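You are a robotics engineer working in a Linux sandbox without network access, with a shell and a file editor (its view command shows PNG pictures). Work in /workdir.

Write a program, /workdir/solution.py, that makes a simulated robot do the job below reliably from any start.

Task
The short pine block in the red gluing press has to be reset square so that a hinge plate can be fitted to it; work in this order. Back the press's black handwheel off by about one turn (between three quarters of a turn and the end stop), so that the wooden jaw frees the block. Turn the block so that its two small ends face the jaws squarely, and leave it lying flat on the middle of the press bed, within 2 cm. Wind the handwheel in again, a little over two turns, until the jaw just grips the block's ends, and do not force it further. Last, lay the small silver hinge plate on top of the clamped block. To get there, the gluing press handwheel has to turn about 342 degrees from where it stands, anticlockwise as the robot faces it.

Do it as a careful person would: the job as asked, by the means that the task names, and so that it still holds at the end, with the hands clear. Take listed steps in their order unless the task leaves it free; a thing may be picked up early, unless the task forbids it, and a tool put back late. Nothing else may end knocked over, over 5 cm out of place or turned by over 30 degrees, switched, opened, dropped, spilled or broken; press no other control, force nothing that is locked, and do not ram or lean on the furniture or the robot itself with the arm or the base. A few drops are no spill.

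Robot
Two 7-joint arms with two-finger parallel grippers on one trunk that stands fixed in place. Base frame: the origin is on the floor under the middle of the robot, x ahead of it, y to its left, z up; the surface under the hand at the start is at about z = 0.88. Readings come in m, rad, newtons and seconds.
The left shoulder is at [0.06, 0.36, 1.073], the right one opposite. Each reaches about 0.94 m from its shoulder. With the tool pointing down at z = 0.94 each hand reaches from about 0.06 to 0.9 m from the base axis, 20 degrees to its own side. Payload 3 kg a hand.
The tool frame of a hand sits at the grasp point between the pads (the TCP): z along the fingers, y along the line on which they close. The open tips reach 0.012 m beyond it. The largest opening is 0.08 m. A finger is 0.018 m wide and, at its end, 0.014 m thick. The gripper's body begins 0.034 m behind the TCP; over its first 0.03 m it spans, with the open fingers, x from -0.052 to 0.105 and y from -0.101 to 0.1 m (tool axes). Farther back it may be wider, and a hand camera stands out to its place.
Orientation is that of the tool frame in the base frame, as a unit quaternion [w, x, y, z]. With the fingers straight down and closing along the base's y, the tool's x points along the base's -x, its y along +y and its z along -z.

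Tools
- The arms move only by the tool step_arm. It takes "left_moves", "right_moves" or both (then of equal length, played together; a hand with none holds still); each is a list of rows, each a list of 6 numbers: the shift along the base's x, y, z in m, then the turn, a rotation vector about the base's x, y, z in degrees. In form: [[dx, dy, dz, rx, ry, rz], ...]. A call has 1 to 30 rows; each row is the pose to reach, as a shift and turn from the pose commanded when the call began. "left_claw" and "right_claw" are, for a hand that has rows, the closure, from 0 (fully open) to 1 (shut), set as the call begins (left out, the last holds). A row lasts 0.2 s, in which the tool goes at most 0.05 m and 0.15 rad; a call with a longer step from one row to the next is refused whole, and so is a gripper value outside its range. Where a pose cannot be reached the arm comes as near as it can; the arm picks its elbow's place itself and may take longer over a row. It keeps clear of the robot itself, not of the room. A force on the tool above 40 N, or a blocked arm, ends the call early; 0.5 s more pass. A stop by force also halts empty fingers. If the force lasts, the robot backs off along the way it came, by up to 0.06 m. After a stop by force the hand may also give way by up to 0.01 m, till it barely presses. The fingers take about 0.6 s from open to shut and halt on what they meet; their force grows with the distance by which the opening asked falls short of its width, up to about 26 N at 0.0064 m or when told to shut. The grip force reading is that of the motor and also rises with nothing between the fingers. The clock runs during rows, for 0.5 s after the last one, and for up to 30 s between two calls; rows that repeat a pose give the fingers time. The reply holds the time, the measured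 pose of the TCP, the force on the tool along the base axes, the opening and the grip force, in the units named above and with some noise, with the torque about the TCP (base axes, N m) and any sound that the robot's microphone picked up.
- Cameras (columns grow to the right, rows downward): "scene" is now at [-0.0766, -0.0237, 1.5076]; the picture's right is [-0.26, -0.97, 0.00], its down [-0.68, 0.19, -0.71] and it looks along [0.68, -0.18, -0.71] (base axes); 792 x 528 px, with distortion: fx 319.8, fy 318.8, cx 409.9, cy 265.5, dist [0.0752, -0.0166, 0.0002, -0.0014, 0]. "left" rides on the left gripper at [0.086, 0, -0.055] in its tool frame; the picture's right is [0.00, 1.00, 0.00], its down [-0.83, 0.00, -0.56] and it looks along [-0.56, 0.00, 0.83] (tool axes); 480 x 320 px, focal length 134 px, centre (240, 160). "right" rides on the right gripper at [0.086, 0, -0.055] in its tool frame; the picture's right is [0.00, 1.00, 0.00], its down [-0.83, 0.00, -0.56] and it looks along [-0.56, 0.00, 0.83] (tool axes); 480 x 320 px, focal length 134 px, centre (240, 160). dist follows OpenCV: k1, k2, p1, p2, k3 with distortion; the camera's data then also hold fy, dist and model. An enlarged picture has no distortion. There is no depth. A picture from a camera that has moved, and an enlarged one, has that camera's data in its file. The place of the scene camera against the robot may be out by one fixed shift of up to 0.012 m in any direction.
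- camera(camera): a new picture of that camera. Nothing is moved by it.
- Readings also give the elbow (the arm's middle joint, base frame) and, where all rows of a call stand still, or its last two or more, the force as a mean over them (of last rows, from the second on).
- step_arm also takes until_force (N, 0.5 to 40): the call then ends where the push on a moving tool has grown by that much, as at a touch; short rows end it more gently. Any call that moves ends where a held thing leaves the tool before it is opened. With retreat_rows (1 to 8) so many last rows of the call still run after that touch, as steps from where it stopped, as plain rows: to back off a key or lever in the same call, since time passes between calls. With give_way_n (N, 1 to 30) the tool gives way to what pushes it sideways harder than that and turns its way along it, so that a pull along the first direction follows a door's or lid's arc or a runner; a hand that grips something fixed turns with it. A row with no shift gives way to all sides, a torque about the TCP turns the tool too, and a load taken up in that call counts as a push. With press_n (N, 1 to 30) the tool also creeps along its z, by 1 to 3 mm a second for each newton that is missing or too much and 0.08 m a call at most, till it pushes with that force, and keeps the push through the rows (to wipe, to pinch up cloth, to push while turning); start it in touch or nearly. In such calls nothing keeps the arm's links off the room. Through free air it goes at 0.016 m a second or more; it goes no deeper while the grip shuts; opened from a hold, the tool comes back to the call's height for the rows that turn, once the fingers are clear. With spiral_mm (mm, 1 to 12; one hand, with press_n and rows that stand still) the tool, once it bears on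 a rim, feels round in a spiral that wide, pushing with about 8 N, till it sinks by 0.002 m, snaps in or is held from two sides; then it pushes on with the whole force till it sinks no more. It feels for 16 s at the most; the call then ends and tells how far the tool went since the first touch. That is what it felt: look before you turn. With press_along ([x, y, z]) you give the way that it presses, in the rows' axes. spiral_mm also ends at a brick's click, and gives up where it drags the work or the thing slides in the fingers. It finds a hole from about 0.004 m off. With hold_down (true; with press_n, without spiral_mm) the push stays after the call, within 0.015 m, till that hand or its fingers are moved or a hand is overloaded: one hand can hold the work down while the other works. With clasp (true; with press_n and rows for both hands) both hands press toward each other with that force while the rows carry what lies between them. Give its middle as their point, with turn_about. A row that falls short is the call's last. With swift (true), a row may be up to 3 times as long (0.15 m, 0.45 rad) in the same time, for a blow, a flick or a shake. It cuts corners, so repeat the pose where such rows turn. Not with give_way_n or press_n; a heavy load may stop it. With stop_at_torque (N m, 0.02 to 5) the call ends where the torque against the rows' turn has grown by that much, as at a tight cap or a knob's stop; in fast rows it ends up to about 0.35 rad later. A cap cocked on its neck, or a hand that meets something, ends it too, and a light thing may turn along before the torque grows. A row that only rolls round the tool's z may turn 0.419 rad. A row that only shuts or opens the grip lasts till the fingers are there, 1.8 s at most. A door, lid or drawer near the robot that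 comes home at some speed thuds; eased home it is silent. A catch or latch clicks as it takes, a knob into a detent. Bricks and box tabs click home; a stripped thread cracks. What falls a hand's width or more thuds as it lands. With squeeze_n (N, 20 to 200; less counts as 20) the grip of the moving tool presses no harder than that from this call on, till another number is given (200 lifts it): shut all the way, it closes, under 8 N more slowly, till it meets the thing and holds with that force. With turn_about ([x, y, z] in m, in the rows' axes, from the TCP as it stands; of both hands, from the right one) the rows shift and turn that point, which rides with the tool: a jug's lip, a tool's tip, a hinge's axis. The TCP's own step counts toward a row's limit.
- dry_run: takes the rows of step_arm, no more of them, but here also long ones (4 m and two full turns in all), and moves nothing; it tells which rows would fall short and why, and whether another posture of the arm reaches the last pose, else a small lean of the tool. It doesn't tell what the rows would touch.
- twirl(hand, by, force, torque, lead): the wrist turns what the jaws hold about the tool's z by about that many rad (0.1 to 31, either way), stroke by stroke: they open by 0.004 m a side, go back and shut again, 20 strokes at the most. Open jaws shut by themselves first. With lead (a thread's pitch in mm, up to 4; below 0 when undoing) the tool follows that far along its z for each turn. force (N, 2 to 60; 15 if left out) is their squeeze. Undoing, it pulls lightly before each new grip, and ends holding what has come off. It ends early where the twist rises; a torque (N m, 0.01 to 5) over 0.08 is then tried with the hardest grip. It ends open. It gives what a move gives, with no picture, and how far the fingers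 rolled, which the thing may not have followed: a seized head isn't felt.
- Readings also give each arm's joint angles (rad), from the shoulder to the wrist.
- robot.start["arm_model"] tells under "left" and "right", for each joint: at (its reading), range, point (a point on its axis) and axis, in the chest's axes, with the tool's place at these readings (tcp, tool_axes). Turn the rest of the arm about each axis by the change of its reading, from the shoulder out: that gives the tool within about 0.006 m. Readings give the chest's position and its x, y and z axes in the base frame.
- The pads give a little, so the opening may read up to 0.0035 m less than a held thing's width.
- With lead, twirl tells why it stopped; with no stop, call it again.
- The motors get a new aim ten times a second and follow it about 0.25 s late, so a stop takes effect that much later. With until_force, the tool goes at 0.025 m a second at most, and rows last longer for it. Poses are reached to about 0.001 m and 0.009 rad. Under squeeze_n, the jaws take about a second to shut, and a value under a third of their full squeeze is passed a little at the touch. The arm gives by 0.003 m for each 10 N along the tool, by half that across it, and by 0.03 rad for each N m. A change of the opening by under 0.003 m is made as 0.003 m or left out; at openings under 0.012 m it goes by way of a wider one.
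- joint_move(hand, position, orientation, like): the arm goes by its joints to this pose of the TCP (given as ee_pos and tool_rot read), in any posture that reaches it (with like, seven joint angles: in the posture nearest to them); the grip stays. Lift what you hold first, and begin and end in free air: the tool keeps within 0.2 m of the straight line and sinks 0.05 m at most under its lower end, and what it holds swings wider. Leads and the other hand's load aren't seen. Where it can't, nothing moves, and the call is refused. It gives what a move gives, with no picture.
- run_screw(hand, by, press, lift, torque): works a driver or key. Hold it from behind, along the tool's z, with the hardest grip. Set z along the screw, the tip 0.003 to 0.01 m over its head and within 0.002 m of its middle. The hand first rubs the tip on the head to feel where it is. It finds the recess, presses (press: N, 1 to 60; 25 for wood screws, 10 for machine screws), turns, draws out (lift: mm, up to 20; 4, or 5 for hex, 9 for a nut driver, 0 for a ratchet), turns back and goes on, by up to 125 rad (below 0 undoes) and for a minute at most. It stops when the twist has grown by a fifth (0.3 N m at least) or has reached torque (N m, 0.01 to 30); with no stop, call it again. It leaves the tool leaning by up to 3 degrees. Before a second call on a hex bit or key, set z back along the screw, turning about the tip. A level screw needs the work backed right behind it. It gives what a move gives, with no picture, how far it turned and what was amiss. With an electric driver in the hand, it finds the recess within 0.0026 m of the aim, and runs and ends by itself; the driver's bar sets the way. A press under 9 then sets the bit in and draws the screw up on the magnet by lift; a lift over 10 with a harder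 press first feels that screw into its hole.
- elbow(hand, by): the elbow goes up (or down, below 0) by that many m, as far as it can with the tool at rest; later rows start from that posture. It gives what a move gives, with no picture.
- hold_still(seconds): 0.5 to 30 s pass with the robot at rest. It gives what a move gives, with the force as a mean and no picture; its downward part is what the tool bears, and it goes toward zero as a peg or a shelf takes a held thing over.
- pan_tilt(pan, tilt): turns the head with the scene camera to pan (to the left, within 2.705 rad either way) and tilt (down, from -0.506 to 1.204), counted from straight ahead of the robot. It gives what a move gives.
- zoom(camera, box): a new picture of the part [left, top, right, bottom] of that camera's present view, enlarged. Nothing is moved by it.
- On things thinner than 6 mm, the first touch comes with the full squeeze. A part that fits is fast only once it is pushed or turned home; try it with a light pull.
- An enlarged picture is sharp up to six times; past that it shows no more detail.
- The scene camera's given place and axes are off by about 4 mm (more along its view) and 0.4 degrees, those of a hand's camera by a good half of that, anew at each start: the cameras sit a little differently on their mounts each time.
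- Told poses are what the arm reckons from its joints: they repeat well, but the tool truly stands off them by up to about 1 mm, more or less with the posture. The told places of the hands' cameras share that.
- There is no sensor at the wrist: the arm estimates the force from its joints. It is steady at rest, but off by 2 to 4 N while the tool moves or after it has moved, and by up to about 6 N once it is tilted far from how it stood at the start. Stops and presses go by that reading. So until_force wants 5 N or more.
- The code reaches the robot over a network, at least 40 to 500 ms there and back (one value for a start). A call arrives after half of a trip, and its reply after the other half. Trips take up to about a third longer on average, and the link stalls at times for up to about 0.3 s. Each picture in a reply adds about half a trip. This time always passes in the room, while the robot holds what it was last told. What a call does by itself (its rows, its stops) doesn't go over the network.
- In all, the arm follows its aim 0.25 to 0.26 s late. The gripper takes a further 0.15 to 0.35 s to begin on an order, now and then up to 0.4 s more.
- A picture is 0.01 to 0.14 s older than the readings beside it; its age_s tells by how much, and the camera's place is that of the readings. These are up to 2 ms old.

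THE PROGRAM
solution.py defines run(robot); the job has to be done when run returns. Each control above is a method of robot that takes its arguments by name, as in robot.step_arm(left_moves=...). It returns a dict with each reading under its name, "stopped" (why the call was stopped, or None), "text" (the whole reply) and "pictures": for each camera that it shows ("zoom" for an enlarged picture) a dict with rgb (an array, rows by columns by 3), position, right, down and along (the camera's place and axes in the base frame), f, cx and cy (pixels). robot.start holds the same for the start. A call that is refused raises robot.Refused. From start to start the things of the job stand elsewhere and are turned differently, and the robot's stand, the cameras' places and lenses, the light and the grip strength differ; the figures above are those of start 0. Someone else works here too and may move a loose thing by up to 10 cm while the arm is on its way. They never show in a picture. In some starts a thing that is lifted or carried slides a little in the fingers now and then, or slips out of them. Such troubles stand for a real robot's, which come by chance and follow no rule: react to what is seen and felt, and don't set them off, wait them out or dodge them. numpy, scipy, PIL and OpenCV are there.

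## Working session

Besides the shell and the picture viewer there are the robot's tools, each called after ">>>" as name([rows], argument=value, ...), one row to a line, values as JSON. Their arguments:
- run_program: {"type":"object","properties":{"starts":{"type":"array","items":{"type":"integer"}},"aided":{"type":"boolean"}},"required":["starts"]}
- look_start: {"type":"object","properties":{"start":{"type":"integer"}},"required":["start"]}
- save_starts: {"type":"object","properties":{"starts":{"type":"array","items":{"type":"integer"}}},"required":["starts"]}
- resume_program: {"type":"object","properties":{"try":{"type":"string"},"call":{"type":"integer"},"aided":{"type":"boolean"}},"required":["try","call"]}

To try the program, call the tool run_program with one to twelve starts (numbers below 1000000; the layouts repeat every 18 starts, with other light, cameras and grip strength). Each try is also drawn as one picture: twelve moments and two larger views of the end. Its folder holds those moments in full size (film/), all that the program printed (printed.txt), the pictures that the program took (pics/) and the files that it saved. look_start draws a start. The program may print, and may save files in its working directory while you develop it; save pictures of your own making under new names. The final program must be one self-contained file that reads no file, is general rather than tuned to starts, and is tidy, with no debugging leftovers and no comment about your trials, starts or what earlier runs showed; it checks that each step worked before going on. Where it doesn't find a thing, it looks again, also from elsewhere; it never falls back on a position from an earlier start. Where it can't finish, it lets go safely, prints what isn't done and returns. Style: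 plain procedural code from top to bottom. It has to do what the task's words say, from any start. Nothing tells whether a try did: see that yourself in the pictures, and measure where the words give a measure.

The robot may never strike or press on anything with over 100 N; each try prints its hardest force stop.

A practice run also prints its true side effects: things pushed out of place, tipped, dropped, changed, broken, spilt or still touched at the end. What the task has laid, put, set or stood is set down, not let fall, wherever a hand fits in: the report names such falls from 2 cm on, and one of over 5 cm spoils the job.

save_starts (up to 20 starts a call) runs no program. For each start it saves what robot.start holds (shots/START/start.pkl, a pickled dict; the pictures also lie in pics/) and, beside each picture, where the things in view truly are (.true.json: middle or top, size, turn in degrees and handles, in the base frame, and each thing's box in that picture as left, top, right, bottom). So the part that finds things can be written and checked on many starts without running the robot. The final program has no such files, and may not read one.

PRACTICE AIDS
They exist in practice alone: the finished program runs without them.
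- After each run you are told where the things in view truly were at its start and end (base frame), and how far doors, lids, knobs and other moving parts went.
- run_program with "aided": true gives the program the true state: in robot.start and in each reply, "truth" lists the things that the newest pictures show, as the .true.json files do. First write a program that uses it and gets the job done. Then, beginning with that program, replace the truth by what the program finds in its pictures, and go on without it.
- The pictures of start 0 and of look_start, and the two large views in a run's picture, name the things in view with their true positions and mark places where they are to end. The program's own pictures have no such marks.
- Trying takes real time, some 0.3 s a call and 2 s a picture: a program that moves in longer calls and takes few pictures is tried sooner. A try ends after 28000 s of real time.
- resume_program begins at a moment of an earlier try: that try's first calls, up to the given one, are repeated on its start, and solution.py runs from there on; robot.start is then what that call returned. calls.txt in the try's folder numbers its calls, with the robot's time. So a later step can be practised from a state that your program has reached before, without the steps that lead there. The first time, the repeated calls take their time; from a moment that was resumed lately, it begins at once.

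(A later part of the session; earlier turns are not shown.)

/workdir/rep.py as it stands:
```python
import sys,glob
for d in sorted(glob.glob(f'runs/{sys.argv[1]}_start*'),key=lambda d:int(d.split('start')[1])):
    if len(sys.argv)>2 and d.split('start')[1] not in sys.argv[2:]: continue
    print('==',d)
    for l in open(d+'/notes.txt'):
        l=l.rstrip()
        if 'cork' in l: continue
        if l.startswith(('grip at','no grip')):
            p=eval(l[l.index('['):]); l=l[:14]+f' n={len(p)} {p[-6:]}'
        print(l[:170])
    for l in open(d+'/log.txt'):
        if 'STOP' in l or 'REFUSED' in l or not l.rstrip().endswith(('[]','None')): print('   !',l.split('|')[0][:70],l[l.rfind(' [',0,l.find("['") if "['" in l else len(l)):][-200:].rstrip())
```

```bash
cd /workdir && cp master.py solution.py && python rep.py 017 | cut -c1-220
```

```text
== runs/017_start7
scene 0.62 [ 0.577 -0.05   0.     0.   ]
site [ 0.5622 -0.051   0.88    0.0001] [ 0.0017  0.0025  0.0038  0.0086  0.0063 -0.0007] 0.54
  jaw 0.89 [ 0.0249 -0.0011  0.     -0.0029]
  locate hinge plate [0.18, 0.03] None
  locate hinge plate [0.19, 0.24, 0.03] None
  locate hinge plate [0.03, 0.69, 0.01] [-0.005   0.048   0.02   -3.1416]
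  grip (38, array([-0.0039,  0.0464,  0.0365]), array([-1.,  0.]), 0.026)
  grip (38, array([-0.0039,  0.0464,  0.0365]), array([-1.,  0.]), 0.026)
  locate hinge plate [0.0, 0.52] [ 0.0031  0.0459  0.02   -0.0698]
  grip (43, array([0.0034, 0.0464, 0.0365]), array([-183.,    0.]), 0.026)
  locate hinge plate [0.0, 0.66] [-0.0046  0.0489  0.02   -3.1416]
  grip (34, array([-0.0061,  0.0472,  0.0365]), array([-1.,  0.]), 0.026)
  locate hinge plate [0.0, 0.51] [ 0.0024  0.0467  0.02   -0.0698]
  grip (42, array([0.003 , 0.0466, 0.0365]), array([-182.,    0.]), 0.026)
  locate hinge plate [0.0, 0.69] [-0.005   0.0476  0.02   -3.1416]
  locate hinge plate [0.03, 0.7, 0.01] [-0.005   0.048   0.02   -3.1416]
  grip (38, array([-0.0041,  0.0465,  0.0365]), array([-1.,  0.]), 0.026)
  grip (38, array([-0.0041,  0.0465,  0.0365]), array([-1.,  0.]), 0.026)
  locate hinge plate [0.0, 0.53] [ 0.0029  0.046   0.02   -0.0698]
  grip (50, array([-0.0105,  0.047 ,  0.0365]), array([-2.,  0.]), 0.026)
  locate hinge plate [0.0, 0.45] [-0.003   0.046   0.02   -3.1416]
  grip (38, array([-0.0023,  0.0468,  0.0365]), array([-2.,  0.]), 0.026)
  locate hinge plate [0.0, 0.53] [ 0.0032  0.0463  0.02   -0.0698]
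  grip (48, array([-0.0103,  0.0472,  0.0365]), array([-2.,  0.]), 0.026)
  locate hinge plate [0.0, 0.47] [ 0.0032  0.0463  0.02   -0.0698]
  locate hinge plate [0.0, 0.22] None
  locate hinge plate [0.03, 0.66, 0.01] [ 0.025   0.051   0.02   -3.1416]
  grip (46, array([0.0257, 0.0506, 0.0379]), array([-202.,  -10.]), 0.036)
  grip (46, array([0.0257, 0.0506, 0.0379]), array([-202.,  -10.]), 0.036)
  locate hinge plate [0.0, 0.78] [ 0.0237  0.0531  0.02   -3.1416]
  locate hinge plate [0.0, 0.43] [ 0.0251  0.0488  0.02   -1.6057]
  grip (83, array([0.004 , 0.0523, 0.0344]), array([-181.,  -10.]), 0.03)
  locate hinge plate [0.0, 0.72] [ 0.023   0.0516  0.02   -3.1416]
  grip (46, array([0.0243, 0.0516, 0.0379]), array([-203.,  -10.]), 0.036)
  locate hinge plate [0.0, 0.77] [ 0.0238  0.0526  0.02   -3.1416]
  locate hinge plate [0.0, 0.48] [ 0.0192  0.0532  0.02   -3.1416]
  grip (42, array([0.0177, 0.0527, 0.0379]), array([-21.,  10.]), 0.036)
  locate hinge plate [0.0, 0.1] None
  locate hinge plate [0.03, 0.66, 0.01] [ 0.025   0.051   0.02   -3.1416]
  grip (46, array([0.0257, 0.0505, 0.0379]), array([-202.,  -10.]), 0.036)
  grip (46, array([0.0257, 0.0505, 0.0379]), array([-202.,  -10.]), 0.036)
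  locate hinge plate [0.0, 0.78] [ 0.0252  0.053   0.02   -3.1416]
  locate hinge plate [0.0, 0.44] [ 0.0192  0.0519  0.02   -3.1416]
  grip (45, array([0.0167, 0.0527, 0.0379]), array([-200.,  -10.]), 0.036)
  locate hinge plate [0.0, 0.75] [ 0.0237  0.0522  0.02   -3.1416]
  grip (46, array([0.0243, 0.0522, 0.0379]), array([-203.,  -10.]), 0.036)
  locate hinge plate [0.0, 0.78] [ 0.0238  0.0532  0.02   -3.1416]
  locate hinge plate [0.0, 0.48] [ 0.0191  0.0519  0.02   -3.1416]
  grip (45, array([0.0176, 0.0528, 0.0379]), array([-200.,  -10.]), 0.036)
  locate hinge plate [0.0, 0.76] [ 0.0246  0.0523  0.02   -3.1416]
  locate hinge plate [0.03, 0.66, 0.01] [ 0.025   0.051   0.02   -3.1416]
  grip (55, array([0.0256, 0.0506, 0.0379]), array([-182.,  -10.]), 0.026)
  grip (55, array([0.0256, 0.0506, 0.0379]), array([-182.,  -10.]), 0.026)
  locate hinge plate [0.0, 0.78] [ 0.0236  0.0516  0.02   -3.1416]
  locate hinge plate [0.0, 0.29] None
  locate hinge plate [0.03, 0.65, 0.01] [ 0.025   0.0525  0.02   -3.1416]
  grip (59, array([0.0256, 0.0509, 0.0379]), array([-2., 10.]), 0.026)
  grip (59, array([0.0256, 0.0509, 0.0379]), array([-2., 10.]), 0.026)
  locate hinge plate [0.0, 0.13] None
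  locate hinge plate [0.03, 0.65, 0.01] [ 0.025   0.051   0.02   -3.1416]
  grip (76, array([0.0258, 0.0506, 0.0379]), array([-202.,  -10.]), 0.036)
  grip (76, array([0.0258, 0.0506, 0.0379]), array([-202.,  -10.]), 0.036)
  locate hinge plate [0.0, 0.78] [ 0.0238  0.0531  0.02   -3.1416]
  locate hinge plate [0.0, 0.46] [ 0.0193  0.0517  0.02   -3.1416]
  grip (72, array([0.0172, 0.0526, 0.0379]), array([-20.,  10.]), 0.036)
  locate hinge plate [0.0, 0.09] None
  locate hinge plate [0.03, 0.64, 0.01] [ 0.025   0.0525  0.02   -3.1416]
  grip (76, array([0.0255, 0.0505, 0.0379]), array([-202.,  -10.]), 0.036)
  grip (76, array([0.0255, 0.0505, 0.0379]), array([-202.,  -10.]), 0.036)
  locate hinge plate [0.0, 0.79] [ 0.025   0.053   0.02   -3.1416]
  locate hinge plate [0.0, 0.48] [ 0.0193  0.0518  0.02   -3.1416]
  grip (60, array([0.0037, 0.0525, 0.0365]), array([-165.,    0.]), 0.033)
  locate hinge plate [0.0, 0.65] [ 0.0232  0.0521  0.02   -3.1416]
  grip (76, array([0.0234, 0.0511, 0.0379]), array([-202.,  -10.]), 0.036)
  locate hinge plate [0.0, 0.78] [ 0.0244  0.0521  0.02   -3.1416]
  locate hinge plate [0.0, 0.47] [ 0.0194  0.0516  0.02   -3.1416]
  grip (75, array([0.0173, 0.0528, 0.0379]), array([-200.,  -10.]), 0.036)
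  locate hinge plate [0.0, 0.75] [ 0.0243  0.0523  0.02   -3.1416]
  locate hinge plate [0.03, 0.63, 0.01] [ 0.025   0.0525  0.02   -3.1416]
  grip (85, array([0.0255, 0.0509, 0.0379]), array([-182.,  -10.]), 0.026)
  grip (85, array([0.0255, 0.0509, 0.0379]), array([-182.,  -10.]), 0.026)
  locate hinge plate [0.0, 0.8] [ 0.0235  0.0519  0.02   -3.1416]
  locate hinge plate [0.0, 0.3] None
  locate hinge plate [0.03, 0.66, 0.01] [ 0.025   0.051   0.02   -3.1416]
  grip (89, array([0.0254, 0.0505, 0.0379]), array([-2., 10.]), 0.026)
  grip (89, array([0.0254, 0.0505, 0.0379]), array([-2., 10.]), 0.026)
  locate hinge plate [0.0, 0.14] None
  locate hinge plate [0.03, 0.63, 0.01] [ 0.0235  0.051   0.02   -3.1416]
  grip (106, array([0.0254, 0.0506, 0.0379]), array([-202.,  -10.]), 0.036)
  grip (106, array([0.0254, 0.0506, 0.0379]), array([-202.,  -10.]), 0.036)
  locate hinge plate [0.0, 0.78] [ 0.0249  0.0531  0.02   -3.1416]
  locate hinge plate [0.0, 0.46] [ 0.019   0.0518  0.02   -3.1416]
  grip (96, array([0.0026, 0.0529, 0.0379]), array([19., 10.]), 0.036)
  locate hinge plate [0.0, 0.15] None
  locate hinge plate [0.03, 0.65, 0.01] [ 0.025   0.051   0.02   -3.1416]
  grip (106, array([0.0258, 0.0506, 0.0379]), array([-202.,  -10.]), 0.036)
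  grip (106, array([0.0258, 0.0506, 0.0379]), array([-202.,  -10.]), 0.036)
  locate hinge plate [0.0, 0.8] [ 0.0238  0.0531  0.02   -3.1416]
  locate hinge plate [0.0, 0.48] [ 0.0208  0.0518  0.02   -3.1416]
  grip (99, array([0.004 , 0.0527, 0.0379]), array([-160.,  -10.]), 0.036)
  locate hinge plate [0.0, 0.72] [ 0.025   0.0521  0.02   -3.1416]
  grip (106, array([0.024 , 0.051 , 0.0379]), array([-202.,  -10.]), 0.036)
  locate hinge plate [0.0, 0.78] [ 0.0235  0.052   0.02   -3.1416]
  locate hinge plate [0.0, 0.46] [ 0.0266  0.0487  0.02   -1.6057]
  grip (143, array([0.0049, 0.0523, 0.0344]), array([-181.,  -10.]), 0.03)
  locate hinge plate [0.0, 0.72] [ 0.0239  0.053   0.02   -3.1416]
   ! 1 joint_move swing_arm<park<find_press<run    [-1.541, -0.562, 0.702, 2.004, 0.353, 1.581, -0.92]  ['stops so far: 1, the hardest at 54 N']
   ! 2 step_arm move<find_press<run<<module> [-0.1225, 0.381, 0.1399, -0.12  [-0.035, -0.634, 0.044, 2.337, 0.031, 1.435, -0.005]  ['stops so far: 1, the hardest at 54 N']
   ! 3 pan_tilt find_press<run<<module><_run_code    [-0.033, -0.634, 0.044, 2.337, 0.031, 1.435, -0.005]  ['stops so far: 1, the hardest at 54 N']
   ! 5 step_arm move<travel<go_to_view<survey [0.1778, -0.2001, -0.1001, 0.  [0.075, 0.072, 0.307, 1.908, -0.03, 1.166, 0.391]  ['stops so far: 1, the hardest at 54 N']
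   ! 7 step_arm move<travel<go_to_view<survey [-0.0604, -0.0294, 0.0203, -0  [0.14, -0.077, 0.316, 2.026, 0.028, 1.19, -1.124]  ['stops so far: 1, the hardest at 54 N']
   ! 9 step_arm move<travel<go_to_view<survey [0.0202, -0.1701, -0.0401, -0  [0.269, 0.321, 0.482, 1.658, -0.155, 1.201, -2.351]  ['stops so far: 1, the hardest at 54 N']
   ! 11 step_arm move<travel<go_to_view<survey [0.01, -0.0001, -0.0003, 0.1  [0.559, 0.321, 0.138, 1.618, -0.042, 1.21, 0.703]  ['stops so far: 1, the hardest at 54 N']
   ! 12 step_arm move<travel<go_to_view<survey [-0.0003, 0.0006, -0.0, 0.11  [0.559, 0.316, 0.138, 1.625, -0.042, 1.206, 0.702]  ['stops so far: 1, the hardest at 54 N']
   ! 14 step_arm move<travel<go_to_view<survey [-0.0095, 0.0194, -0.0199, -  [0.389, 0.271, 0.305, 1.758, -0.087, 1.122, -0.845]  ['stops so far: 1, the hardest at 54 N']
   ! 16 step_arm move<travel<go_to_view<measure_jaw [-0.0149, -0.0015, 0.00  [0.393, 0.239, 0.314, 1.799, -0.08, 1.112, -0.841]  ['stops so far: 1, the hardest at 54 N']
   ! 18 step_arm move<travel<go_to_view<find [-0.021, 0.1498, 0.0603, 0.243  [0.255, -0.112, 0.218, 2.066, 0.024, 1.19, -1.114]  ['stops so far: 1, the hardest at 54 N']
   ! 20 step_arm move<travel<go_to_view<find [0.06, 0.0303, -0.0205, 0.0, -  [0.166, 0.028, 0.22, 1.96, -0.009, 1.159, 0.393]  ['stops so far: 1, the hardest at 54 N']
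   ! 22 step_arm move<travel<go_to_view<find [-0.0399, -0.18, -0.04, -0.18,  [0.304, 0.246, 0.412, 1.801, -0.105, 1.114, -0.82]  ['stops so far: 1, the hardest at 54 N']
   ! 24 step_arm move<travel<close_in<pick_up [0.0162, 0.0264, -0.0634, 0.2  [0.407, 0.288, 0.243, 1.895, -0.08, 0.97, 0.672]  ['stops so far: 1, the hardest at 54 N']
   ! 25 step_arm set_gap<close_in<pick_up<lay_plate [0.0, 0.0, 0.0, 0.0, 0.  [0.407, 0.288, 0.243, 1.895, -0.08, 0.97, 0.672]  ['stops so far: 1, the hardest at 54 N']
   ! 26 step_arm move<close_in<pick_up<lay_plate [0.0005, 0.0003, -0.0002,   [0.405, 0.288, 0.241, 1.894, -0.08, 0.97, 0.67]  ['stops so far: 1, the hardest at 54 N']
   ! 28 step_arm move<close_in<pick_up<lay_plate [-0.0006, -0.0009, -0.0001  [0.407, 0.288, 0.243, 1.895, -0.08, 0.97, 0.672]  ['stops so far: 1, the hardest at 54 N']
   ! 29 step_arm move<travel<close_in<pick_up [0.0043, 0.0002, 0.0633, -0.1  [0.134, 0.262, 0.541, 1.798, -0.14, 1.121, -2.339]  ['stops so far: 1, the hardest at 54 N']
   ! 30 step_arm move<travel<close_in<pick_up [0.0035, 0.0005, -0.0635, 0.3  [0.138, 0.34, 0.532, 1.869, -0.208, 0.984, -2.424]  ['stops so far: 1, the hardest at 54 N']
   ! 31 step_arm set_gap<close_in<pick_up<lay_plate [0.0, 0.0, 0.0, 0.0, 0.  [0.138, 0.34, 0.532, 1.869, -0.208, 0.984, -2.424]  ['stops so far: 1, the hardest at 54 N']
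   ! 32 step_arm move<close_in<pick_up<lay_plate [0.0003, -0.0002, 0.0007,   [0.138, 0.339, 0.534, 1.869, -0.206, 0.986, -2.424]  ['stops so far: 1, the hardest at 54 N']
   ! 34 step_arm move<close_in<pick_up<lay_plate [0.0002, 0.0, -0.0002, -0.  [0.138, 0.346, 0.534, 1.857, -0.204, 0.998, -2.428]  ['stops so far: 1, the hardest at 54 N']
   ! 35 step_arm move<travel<close_in<pick_up [-0.0103, 0.0011, 0.0632, 0.5  [0.387, 0.22, 0.265, 1.819, -0.068, 1.115, 0.536]  ['stops so far: 1, the hardest at 54 N']
   ! 36 step_arm move<travel<close_in<pick_up [-0.0006, -0.0007, -0.063, -0  [0.401, 0.281, 0.25, 1.904, -0.082, 0.969, 0.668]  ['stops so far: 1, the hardest at 54 N']
   ! 37 step_arm set_gap<close_in<pick_up<lay_plate [0.0, 0.0, 0.0, 0.0, 0.  [0.401, 0.281, 0.25, 1.904, -0.082, 0.969, 0.668]  ['stops so far: 1, the hardest at 54 N']
   ! 38 step_arm move<close_in<pick_up<lay_plate [0.0008, 0.0005, -0.0004,   [0.4, 0.283, 0.25, 1.902, -0.082, 0.967, 0.667]  ['stops so far: 1, the hardest at 54 N']
   ! 40 step_arm move<close_in<pick_up<lay_plate [-0.0004, -0.0004, 0.0007,  [0.401, 0.281, 0.25, 1.904, -0.086, 0.965, 0.665]  ['stops so far: 1, the hardest at 54 N']
   ! 41 step_arm move<travel<close_in<pick_up [0.006, -0.0002, 0.063, 0.347  [0.138, 0.26, 0.539, 1.798, -0.152, 1.124, -2.328]  ['stops so far: 1, the hardest at 54 N']
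   ! 42 step_arm move<travel<close_in<pick_up [0.0033, 0.0001, -0.0636, -0.  [0.136, 0.337, 0.534, 1.873, -0.202, 0.984, -2.423]  ['stops so far: 1, the hardest at 54 N']
   ! 43 step_arm set_gap<close_in<pick_up<lay_plate [0.0, 0.0, 0.0, 0.0, 0.  [0.136, 0.337, 0.534, 1.873, -0.202, 0.984, -2.423]  ['stops so far: 1, the hardest at 54 N']
   ! 44 step_arm move<close_in<pick_up<lay_plate [0.0004, -0.0004, 0.0002,   [0.136, 0.339, 0.534, 1.871, -0.202, 0.986, -2.423]  ['stops so far: 1, the hardest at 54 N']
   ! 46 step_arm move<close_in<pick_up<lay_plate [-0.0001, -0.0003, 0.0001,  [0.138, 0.34, 0.534, 1.868, -0.202, 0.986, -2.421]  ['stops so far: 1, the hardest at 54 N']
   ! 47 step_arm move<travel<go_to_view<find [-0.0229, -0.0257, 0.0637, 0.0  [0.305, 0.246, 0.407, 1.798, -0.103, 1.121, -0.82]  ['stops so far: 1, the hardest at 54 N']
   ! 49 step_arm move<travel<close_in<pick_up [0.0159, 0.0259, -0.0638, 0.2  [0.41, 0.288, 0.239, 1.894, -0.08, 0.97, 0.677]  ['stops so far: 1, the hardest at 54 N']
   ! 50 step_arm set_gap<close_in<pick_up<lay_plate [0.0, 0.0, 0.0, 0.0, 0.  [0.41, 0.288, 0.239, 1.894, -0.08, 0.97, 0.677]  ['stops so far: 1, the hardest at 54 N']
   ! 51 step_arm move<close_in<pick_up<lay_plate [0.0003, 0.0006, -0.0003,   [0.408, 0.288, 0.237, 1.894, -0.08, 0.97, 0.674]  ['stops so far: 1, the hardest at 54 N']
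   ! 53 step_arm move<close_in<pick_up<lay_plate [-0.0009, -0.0009, -0.0, -  [0.408, 0.286, 0.239, 1.895, -0.08, 0.969, 0.668]  ['stops so far: 1, the hardest at 54 N']
   ! 54 step_arm move<travel<close_in<pick_up [-0.0061, 0.0005, -0.0003, -0  [0.41, 0.271, 0.244, 1.922, -0.08, 0.953, 0.658]  ['stops so far: 1, the hardest at 54 N']
   ! 55 step_arm set_gap<close_in<pick_up<lay_plate [0.0, 0.0, 0.0, 0.0, 0.  [0.41, 0.271, 0.244, 1.922, -0.08, 0.955, 0.658]  ['stops so far: 1, the hardest at 54 N']
   ! 56 step_arm move<close_in<pick_up<lay_plate [0.0002, 0.0003, 0.0005, 0  [0.41, 0.271, 0.244, 1.922, -0.08, 0.955, 0.658]  ['stops so far: 1, the hardest at 54 N']
   ! 58 step_arm move<close_in<pick_up<lay_plate [0.0002, 0.0003, 0.0005, 0  [0.41, 0.274, 0.244, 1.911, -0.084, 0.974, 0.651]  ['stops so far: 1, the hardest at 54 N']
   ! 59 step_arm move<travel<close_in<pick_up [0.008, -0.0005, -0.0005, -0.  [0.407, 0.291, 0.241, 1.89, -0.079, 0.97, 0.648]  ['stops so far: 1, the hardest at 54 N']
   ! 60 step_arm set_gap<close_in<pick_up<lay_plate [0.0, 0.0, 0.0, 0.0, 0.  [0.407, 0.291, 0.241, 1.89, -0.079, 0.972, 0.648]  ['stops so far: 1, the hardest at 54 N']
   ! 61 step_arm move<close_in<pick_up<lay_plate [0.0002, 0.0002, 0.0003, 0  [0.408, 0.286, 0.237, 1.895, -0.082, 0.962, 0.66]  ['stops so far: 1, the hardest at 54 N']
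   ! 63 step_arm move<close_in<pick_up<lay_plate [0.0001, -0.0001, -0.0007,  [0.407, 0.293, 0.239, 1.888, -0.079, 0.97, 0.648]  ['stops so far: 1, the hardest at 54 N']
   ! 64 step_arm move<travel<close_in<pick_up [-0.0083, 0.0002, 0.0006, 0.1  [0.412, 0.274, 0.243, 1.913, -0.086, 0.967, 0.66]  ['stops so far: 1, the hardest at 54 N']
   ! 65 step_arm set_gap<close_in<pick_up<lay_plate [0.0, 0.0, 0.0, 0.0, 0.  [0.412, 0.274, 0.243, 1.913, -0.086, 0.967, 0.66]  ['stops so far: 1, the hardest at 54 N']
< truncated lines 155-191 >
...0.346, 0.677, -2.704]  ['stops so far: 1, the hardest at 54 N']
   ! 118 step_arm move<close_in<pick_up<lay_plate [-0.0056, 0.0026, 0.0397,  [0.04, 0.269, 0.593, 2.023, -0.279, 0.733, -2.747]  ['stops so far: 1, the hardest at 54 N']
   ! 119 step_arm move<travel<close_in<pick_up [-0.0072, -0.0001, 0.0003, 0  [0.045, 0.253, 0.597, 2.035, -0.281, 0.749, -2.679]  ['stops so far: 1, the hardest at 54 N']
   ! 120 step_arm set_gap<close_in<pick_up<lay_plate [0.0, 0.0, 0.0, 0.0, 0  [0.045, 0.253, 0.597, 2.035, -0.279, 0.749, -2.679]  ['stops so far: 1, the hardest at 54 N']
   ! 121 step_arm move<close_in<pick_up<lay_plate [0.0005, -0.0003, -0.0005  [0.042, 0.255, 0.599, 2.035, -0.274, 0.745, -2.69]  ['stops so far: 1, the hardest at 54 N']
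   ! 123 step_arm move<close_in<pick_up<lay_plate [-0.0006, 0.0001, -0.0004  [0.044, 0.253, 0.595, 2.042, -0.283, 0.733, -2.684]  ['stops so far: 1, the hardest at 54 N']
   ! 124 step_arm move<travel<go_to_view<find [-0.025, -0.0375, 0.064, -6.8  [0.26, 0.253, 0.461, 1.794, -0.12, 1.126, -0.808]  ['stops so far: 1, the hardest at 54 N']
   ! 126 step_arm move<travel<close_in<pick_up [0.0321, 0.0311, -0.0639, 7.  [0.108, 0.288, 0.552, 1.977, -0.351, 0.799, -2.318]  ['stops so far: 1, the hardest at 54 N']
   ! 127 step_arm set_gap<close_in<pick_up<lay_plate [0.0, 0.0, 0.0, 0.0, 0  [0.108, 0.288, 0.552, 1.977, -0.351, 0.799, -2.318]  ['stops so far: 1, the hardest at 54 N']
   ! 128 step_arm move<close_in<pick_up<lay_plate [0.0004, 0.0002, 0.0006,   [0.106, 0.291, 0.553, 1.972, -0.346, 0.81, -2.323]  ['stops so far: 1, the hardest at 54 N']
   ! 130 step_arm move<close_in<pick_up<lay_plate [0.0055, 0.0012, -0.0389,  [0.12, 0.358, 0.524, 1.99, -0.407, 0.724, -2.285]  ['stops so far: 1, the hardest at 54 N']
   ! 132 step_arm move<close_in<pick_up<lay_plate [-0.006, -0.001, 0.0384,   [0.105, 0.288, 0.555, 1.977, -0.351, 0.803, -2.32]  ['stops so far: 1, the hardest at 54 N']
   ! 133 step_arm move<travel<go_to_view<find [-0.0313, -0.0317, 0.0635, -7  [0.262, 0.25, 0.457, 1.801, -0.117, 1.114, -0.808]  ['stops so far: 1, the hardest at 54 N']
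   ! 135 step_arm move<travel<close_in<pick_up [0.0318, 0.0314, -0.0635, -7  [0.375, 0.258, 0.265, 1.977, -0.227, 0.785, 0.745]  ['stops so far: 1, the hardest at 54 N']
   ! 136 step_arm set_gap<close_in<pick_up<lay_plate [0.0, 0.0, 0.0, 0.0, 0  [0.375, 0.258, 0.265, 1.977, -0.227, 0.787, 0.745]  ['stops so far: 1, the hardest at 54 N']
   ! 137 step_arm move<close_in<pick_up<lay_plate [-0.0001, 0.0006, 0.0004,  [0.377, 0.253, 0.264, 1.984, -0.234, 0.777, 0.749]  ['stops so far: 1, the hardest at 54 N']
   ! 139 step_arm move<close_in<pick_up<lay_plate [-0.0003, -0.0003, 0.0001  [0.377, 0.253, 0.264, 1.986, -0.234, 0.777, 0.749]  ['stops so far: 1, the hardest at 54 N']
   ! 140 step_arm move<travel<go_to_view<find [-0.032, -0.0317, 0.0634, 8.0  [0.274, 0.253, 0.447, 1.794, -0.119, 1.124, -0.813]  ['stops so far: 1, the hardest at 54 N']
   ! 142 step_arm move<travel<close_in<pick_up [0.0329, 0.0363, -0.0635, 6.  [0.061, 0.271, 0.574, 2.014, -0.269, 0.742, -2.737]  ['stops so far: 1, the hardest at 54 N']
   ! 143 step_arm set_gap<close_in<pick_up<lay_plate [0.0, 0.0, 0.0, 0.0, 0  [0.061, 0.271, 0.574, 2.014, -0.269, 0.742, -2.737]  ['stops so far: 1, the hardest at 54 N']
   ! 144 step_arm move<close_in<pick_up<lay_plate [0.0007, -0.0003, 0.0001,  [0.061, 0.274, 0.574, 2.011, -0.271, 0.742, -2.737]  ['stops so far: 1, the hardest at 54 N']
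   ! 146 step_arm move<close_in<pick_up<lay_plate [0.0044, -0.0012, -0.0394  [0.093, 0.351, 0.538, 2.014, -0.349, 0.682, -2.674]  ['stops so far: 1, the hardest at 54 N']
   ! 148 step_arm move<close_in<pick_up<lay_plate [-0.0047, 0.0009, 0.0393,  [0.061, 0.274, 0.576, 2.007, -0.281, 0.752, -2.728]  ['stops so far: 1, the hardest at 54 N']
   ! 149 step_arm move<travel<close_in<pick_up [-0.0125, 0.0016, 0.0631, -2  [0.288, 0.14, 0.346, 1.974, -0.113, 0.88, 0.22]  ['stops so far: 1, the hardest at 54 N']
   ! 150 step_arm move<travel<close_in<pick_up [0.0035, 0.0005, -0.0631, -1  [0.307, 0.218, 0.321, 2.046, -0.18, 0.726, 0.394]  ['stops so far: 1, the hardest at 54 N']
   ! 151 step_arm set_gap<close_in<pick_up<lay_plate [0.0, 0.0, 0.0, 0.0, 0  [0.307, 0.218, 0.321, 2.046, -0.18, 0.728, 0.394]  ['stops so far: 1, the hardest at 54 N']
   ! 152 step_arm move<close_in<pick_up<lay_plate [0.0008, -0.0006, -0.0005  [0.305, 0.225, 0.323, 2.04, -0.171, 0.73, 0.387]  ['stops so far: 1, the hardest at 54 N']
   ! 154 step_arm move<close_in<pick_up<lay_plate [-0.0004, 0.0005, 0.001,   [0.305, 0.22, 0.323, 2.044, -0.171, 0.724, 0.382]  ['stops so far: 1, the hardest at 54 N']
   ! 155 step_arm move<travel<go_to_view<find [-0.0244, -0.0375, 0.0627, 8.  [0.255, 0.255, 0.468, 1.792, -0.131, 1.127, -0.808]  ['stops so far: 1, the hardest at 54 N']
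   ! 157 step_arm move<travel<close_in<pick_up [0.0322, 0.0353, -0.0636, 6.  [0.037, 0.279, 0.602, 2.009, -0.281, 0.75, -2.73]  ['stops so far: 1, the hardest at 54 N']
   ! 158 step_arm set_gap<close_in<pick_up<lay_plate [0.0, 0.0, 0.0, 0.0, 0  [0.037, 0.279, 0.602, 2.009, -0.281, 0.75, -2.73]  ['stops so far: 1, the hardest at 54 N']
   ! 159 step_arm move<close_in<pick_up<lay_plate [0.0006, 0.0007, 0.0003,   [0.035, 0.281, 0.6, 2.007, -0.281, 0.75, -2.731]  ['stops so far: 1, the hardest at 54 N']
   ! 161 step_arm move<close_in<pick_up<lay_plate [0.0047, -0.0011, -0.0391  [0.068, 0.354, 0.562, 2.016, -0.368, 0.679, -2.672]  ['stops so far: 1, the hardest at 54 N']
   ! 163 step_arm move<close_in<pick_up<lay_plate [-0.0053, 0.0009, 0.0391,  [0.031, 0.279, 0.606, 2.009, -0.281, 0.75, -2.73]  ['stops so far: 1, the hardest at 54 N']
   ! 164 step_arm move<travel<close_in<pick_up [-0.0085, -0.0036, -0.0001,   [0.108, 0.335, 0.555, 1.88, -0.213, 0.988, -2.115]  ['stops so far: 1, the hardest at 54 N']
   ! 165 step_arm set_gap<close_in<pick_up<lay_plate [0.0, 0.0, 0.0, 0.0, 0  [0.108, 0.335, 0.555, 1.88, -0.213, 0.988, -2.117]  ['stops so far: 1, the hardest at 54 N']
   ! 166 step_arm move<close_in<pick_up<lay_plate [-0.0, 0.0002, -0.0001, -  [0.108, 0.335, 0.555, 1.88, -0.213, 0.988, -2.117]  ['stops so far: 1, the hardest at 54 N']
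   ! 168 step_arm move<close_in<pick_up<lay_plate [-0.0, 0.0001, -0.0001, -  [0.103, 0.332, 0.559, 1.883, -0.204, 0.981, -2.122]  ['stops so far: 1, the hardest at 54 N']
   ! 169 step_arm move<travel<close_in<pick_up [0.0067, 0.0038, -0.0, -0.23  [0.031, 0.274, 0.607, 2.016, -0.286, 0.749, -2.712]  ['stops so far: 1, the hardest at 54 N']
   ! 170 step_arm set_gap<close_in<pick_up<lay_plate [0.0, 0.0, 0.0, 0.0, 0  [0.031, 0.274, 0.607, 2.016, -0.286, 0.749, -2.712]  ['stops so far: 1, the hardest at 54 N']
   ! 171 step_arm move<close_in<pick_up<lay_plate [0.0001, -0.0002, -0.0, 0  [0.028, 0.274, 0.609, 2.016, -0.284, 0.749, -2.721]  ['stops so far: 1, the hardest at 54 N']
   ! 173 step_arm move<close_in<pick_up<lay_plate [0.0074, -0.0017, -0.0394  [0.063, 0.356, 0.569, 2.016, -0.368, 0.677, -2.66]  ['stops so far: 1, the hardest at 54 N']
   ! 175 step_arm move<close_in<pick_up<lay_plate [-0.0073, 0.0019, 0.0392,  [0.033, 0.276, 0.609, 2.014, -0.298, 0.752, -2.704]  ['stops so far: 1, the hardest at 54 N']
   ! 176 step_arm move<travel<close_in<pick_up [-0.0063, 0.0014, 0.0006, -0  [0.024, 0.257, 0.614, 2.039, -0.279, 0.74, -2.698]  ['stops so far: 1, the hardest at 54 N']
   ! 177 step_arm set_gap<close_in<pick_up<lay_plate [0.0, 0.0, 0.0, 0.0, 0  [0.024, 0.257, 0.614, 2.039, -0.278, 0.74, -2.698]  ['stops so far: 1, the hardest at 54 N']
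   ! 178 step_arm move<close_in<pick_up<lay_plate [-0.0002, -0.0004, 0.0001  [0.028, 0.258, 0.613, 2.037, -0.281, 0.742, -2.686]  ['stops so far: 1, the hardest at 54 N']
   ! 180 step_arm move<close_in<pick_up<lay_plate [-0.0002, 0.0005, 0.0002,  [0.03, 0.251, 0.613, 2.042, -0.288, 0.74, -2.679]  ['stops so far: 1, the hardest at 54 N']
   ! 181 step_arm move<travel<go_to_view<find [-0.0237, -0.0377, 0.0625, -7  [0.251, 0.255, 0.471, 1.796, -0.124, 1.121, -0.81]  ['stops so far: 1, the hardest at 54 N']
   ! 183 step_arm move<travel<close_in<pick_up [0.0312, 0.0319, -0.0631, 7.  [0.096, 0.288, 0.564, 1.981, -0.347, 0.799, -2.318]  ['stops so far: 1, the hardest at 54 N']
   ! 184 step_arm set_gap<close_in<pick_up<lay_plate [0.0, 0.0, 0.0, 0.0, 0  [0.096, 0.288, 0.564, 1.981, -0.347, 0.799, -2.318]  ['stops so far: 1, the hardest at 54 N']
   ! 185 step_arm move<close_in<pick_up<lay_plate [0.0006, -0.0002, 0.0002,  [0.096, 0.29, 0.562, 1.977, -0.349, 0.799, -2.318]  ['stops so far: 1, the hardest at 54 N']
   ! 187 step_arm move<close_in<pick_up<lay_plate [0.0045, 0.0008, -0.0394,  [0.113, 0.36, 0.534, 1.99, -0.412, 0.73, -2.285]  ['stops so far: 1, the hardest at 54 N']
   ! 189 step_arm move<close_in<pick_up<lay_plate [-0.005, -0.0008, 0.0387,  [0.098, 0.29, 0.562, 1.976, -0.358, 0.806, -2.311]  ['stops so far: 1, the hardest at 54 N']
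   ! 190 step_arm move<travel<go_to_view<find [-0.0311, -0.0316, 0.0641, -7  [0.255, 0.253, 0.464, 1.798, -0.122, 1.119, -0.813]  ['stops so far: 1, the hardest at 54 N']
   ! 192 step_arm move<travel<close_in<pick_up [0.0312, 0.0308, -0.0629, -7  [0.372, 0.255, 0.272, 1.981, -0.232, 0.784, 0.754]  ['stops so far: 1, the hardest at 54 N']
   ! 193 step_arm set_gap<close_in<pick_up<lay_plate [0.0, 0.0, 0.0, 0.0, 0  [0.372, 0.255, 0.272, 1.981, -0.232, 0.784, 0.754]  ['stops so far: 1, the hardest at 54 N']
   ! 194 step_arm move<close_in<pick_up<lay_plate [0.0001, 0.0003, -0.0003,  [0.37, 0.257, 0.272, 1.981, -0.232, 0.785, 0.752]  ['stops so far: 1, the hardest at 54 N']
   ! 196 step_arm move<close_in<pick_up<lay_plate [-0.0003, -0.0, -0.0003,   [0.375, 0.255, 0.269, 1.983, -0.248, 0.78, 0.756]  ['stops so far: 1, the hardest at 54 N']
   ! 197 step_arm move<travel<go_to_view<find [-0.0317, -0.0309, 0.0628, 7.  [0.271, 0.253, 0.45, 1.794, -0.12, 1.126, -0.805]  ['stops so far: 1, the hardest at 54 N']
   ! 199 step_arm move<travel<close_in<pick_up [0.0327, 0.0358, -0.0627, 6.  [-0.003, 0.283, 0.644, 2.011, -0.302, 0.747, -2.717]  ['stops so far: 1, the hardest at 54 N']
   ! 200 step_arm set_gap<close_in<pick_up<lay_plate [0.0, 0.0, 0.0, 0.0, 0  [-0.003, 0.284, 0.642, 2.012, -0.302, 0.745, -2.716]  ['stops so far: 1, the hardest at 54 N']
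   ! 201 step_arm move<close_in<pick_up<lay_plate [0.0002, -0.0001, 0.0004,  [0.002, 0.284, 0.641, 2.007, -0.311, 0.756, -2.71]  ['stops so far: 1, the hardest at 54 N']
   ! 203 step_arm move<close_in<pick_up<lay_plate [0.0051, -0.001, -0.04, -  [0.026, 0.365, 0.604, 2.016, -0.379, 0.681, -2.669]  ['stops so far: 1, the hardest at 54 N']
   ! 205 step_arm move<close_in<pick_up<lay_plate [-0.0056, 0.0002, 0.0399,  [-0.005, 0.286, 0.648, 2.009, -0.304, 0.75, -2.714]  ['stops so far: 1, the hardest at 54 N']
   ! 206 step_arm move<travel<close_in<pick_up [-0.0209, -0.0057, 0.0629, 2  [0.281, 0.159, 0.387, 1.934, -0.169, 0.965, 0.44]  ['stops so far: 1, the hardest at 54 N']
   ! 207 step_arm move<travel<close_in<pick_up [-0.0021, -0.002, -0.0634, -  [0.361, 0.234, 0.321, 2.002, -0.295, 0.845, 1.197]  ['stops so far: 1, the hardest at 54 N']
   ! 208 step_arm set_gap<close_in<pick_up<lay_plate [0.0, 0.0, 0.0, 0.0, 0  [0.361, 0.234, 0.321, 2.002, -0.295, 0.845, 1.197]  ['stops so far: 1, the hardest at 54 N']
   ! 209 step_arm move<close_in<pick_up<lay_plate [0.0005, 0.0006, -0.0, -0  [0.361, 0.234, 0.321, 2.002, -0.295, 0.845, 1.197]  ['stops so far: 1, the hardest at 54 N']
   ! 211 step_arm move<close_in<pick_up<lay_plate [0.0005, 0.0006, -0.0, -0  [0.36, 0.236, 0.319, 2.0, -0.295, 0.845, 1.196]  ['stops so far: 1, the hardest at 54 N']
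   ! 212 step_arm move<travel<go_to_view<find [-0.0102, -0.0286, 0.0635, 6.  [0.206, 0.258, 0.518, 1.799, -0.14, 1.122, -0.794]  ['stops so far: 1, the hardest at 54 N']
   ! 214 step_arm move<travel<close_in<pick_up [0.0328, 0.0352, -0.0632, 6.  [-0.052, 0.297, 0.696, 2.007, -0.34, 0.756, -2.684]  ['stops so far: 1, the hardest at 54 N']
   ! 215 step_arm set_gap<close_in<pick_up<lay_plate [0.0, 0.0, 0.0, 0.0, 0  [-0.052, 0.297, 0.696, 2.007, -0.34, 0.757, -2.684]  ['stops so far: 1, the hardest at 54 N']
   ! 216 step_arm move<close_in<pick_up<lay_plate [0.0006, 0.0, -0.0004, -0  [-0.058, 0.304, 0.7, 2.004, -0.33, 0.757, -2.695]  ['stops so far: 1, the hardest at 54 N']
   ! 218 step_arm move<close_in<pick_up<lay_plate [0.0044, -0.0008, -0.0388  [-0.016, 0.375, 0.653, 2.012, -0.421, 0.693, -2.632]  ['stops so far: 1, the hardest at 54 N']
   ! 220 step_arm move<close_in<pick_up<lay_plate [-0.0043, 0.001, 0.0385,   [-0.052, 0.304, 0.698, 2.0, -0.342, 0.763, -2.684]  ['stops so far: 1, the hardest at 54 N']
   ! 221 step_arm move<travel<close_in<pick_up [-0.0225, -0.0073, 0.0005, -  [0.075, 0.276, 0.625, 1.991, -0.408, 0.871, -1.868]  ['stops so far: 1, the hardest at 54 N']
   ! 222 step_arm set_gap<close_in<pick_up<lay_plate [0.0, 0.0, 0.0, 0.0, 0  [0.075, 0.276, 0.625, 1.991, -0.407, 0.871, -1.868]  ['stops so far: 1, the hardest at 54 N']
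   ! 223 step_arm move<close_in<pick_up<lay_plate [0.0001, 0.0, 0.0002, 0.0  [0.075, 0.276, 0.625, 1.991, -0.407, 0.871, -1.868]  ['stops so far: 1, the hardest at 54 N']
   ! 225 step_arm move<close_in<pick_up<lay_plate [0.0001, 0.0, 0.0002, 0.0  [0.075, 0.276, 0.625, 1.991, -0.407, 0.871, -1.868]  ['stops so far: 1, the hardest at 54 N']
   ! 226 step_arm move<travel<close_in<pick_up [0.0203, 0.0082, 0.0002, 0.1  [-0.044, 0.29, 0.688, 2.014, -0.332, 0.752, -2.679]  ['stops so far: 1, the hardest at 54 N']
   ! 227 step_arm set_gap<close_in<pick_up<lay_plate [0.0, 0.0, 0.0, 0.0, 0  [-0.044, 0.29, 0.688, 2.014, -0.332, 0.752, -2.679]  ['stops so far: 1, the hardest at 54 N']
   ! 228 step_arm move<close_in<pick_up<lay_plate [-0.0006, -0.0006, -0.000  [-0.045, 0.295, 0.691, 2.007, -0.325, 0.763, -2.691]  ['stops so far: 1, the hardest at 54 N']
   ! 230 step_arm move<close_in<pick_up<lay_plate [0.0064, -0.0008, -0.0397  [-0.01, 0.374, 0.644, 2.014, -0.412, 0.689, -2.637]  ['stops so far: 1, the hardest at 54 N']
   ! 232 step_arm move<close_in<pick_up<lay_plate [-0.0064, 0.0007, 0.0393,  [-0.047, 0.291, 0.691, 2.012, -0.332, 0.756, -2.686]  ['stops so far: 1, the hardest at 54 N']
   ! 233 step_arm move<travel<close_in<pick_up [-0.0199, -0.0036, -0.0032,   [0.016, 0.258, 0.66, 2.044, -0.375, 0.784, -2.257]  ['stops so far: 1, the hardest at 54 N']
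   ! 234 step_arm set_gap<close_in<pick_up<lay_plate [0.0, 0.0, 0.0, 0.0, 0  [0.016, 0.258, 0.66, 2.044, -0.375, 0.784, -2.257]  ['stops so far: 1, the hardest at 54 N']
   ! 235 step_arm move<close_in<pick_up<lay_plate [-0.0001, 0.0007, 0.0002,  [0.014, 0.257, 0.66, 2.046, -0.374, 0.782, -2.258]  ['stops so far: 1, the hardest at 54 N']
   ! 237 step_arm move<close_in<pick_up<lay_plate [0.0001, -0.0004, 0.0002,  [0.014, 0.257, 0.66, 2.046, -0.374, 0.782, -2.258]  ['stops so far: 1, the hardest at 54 N']
```

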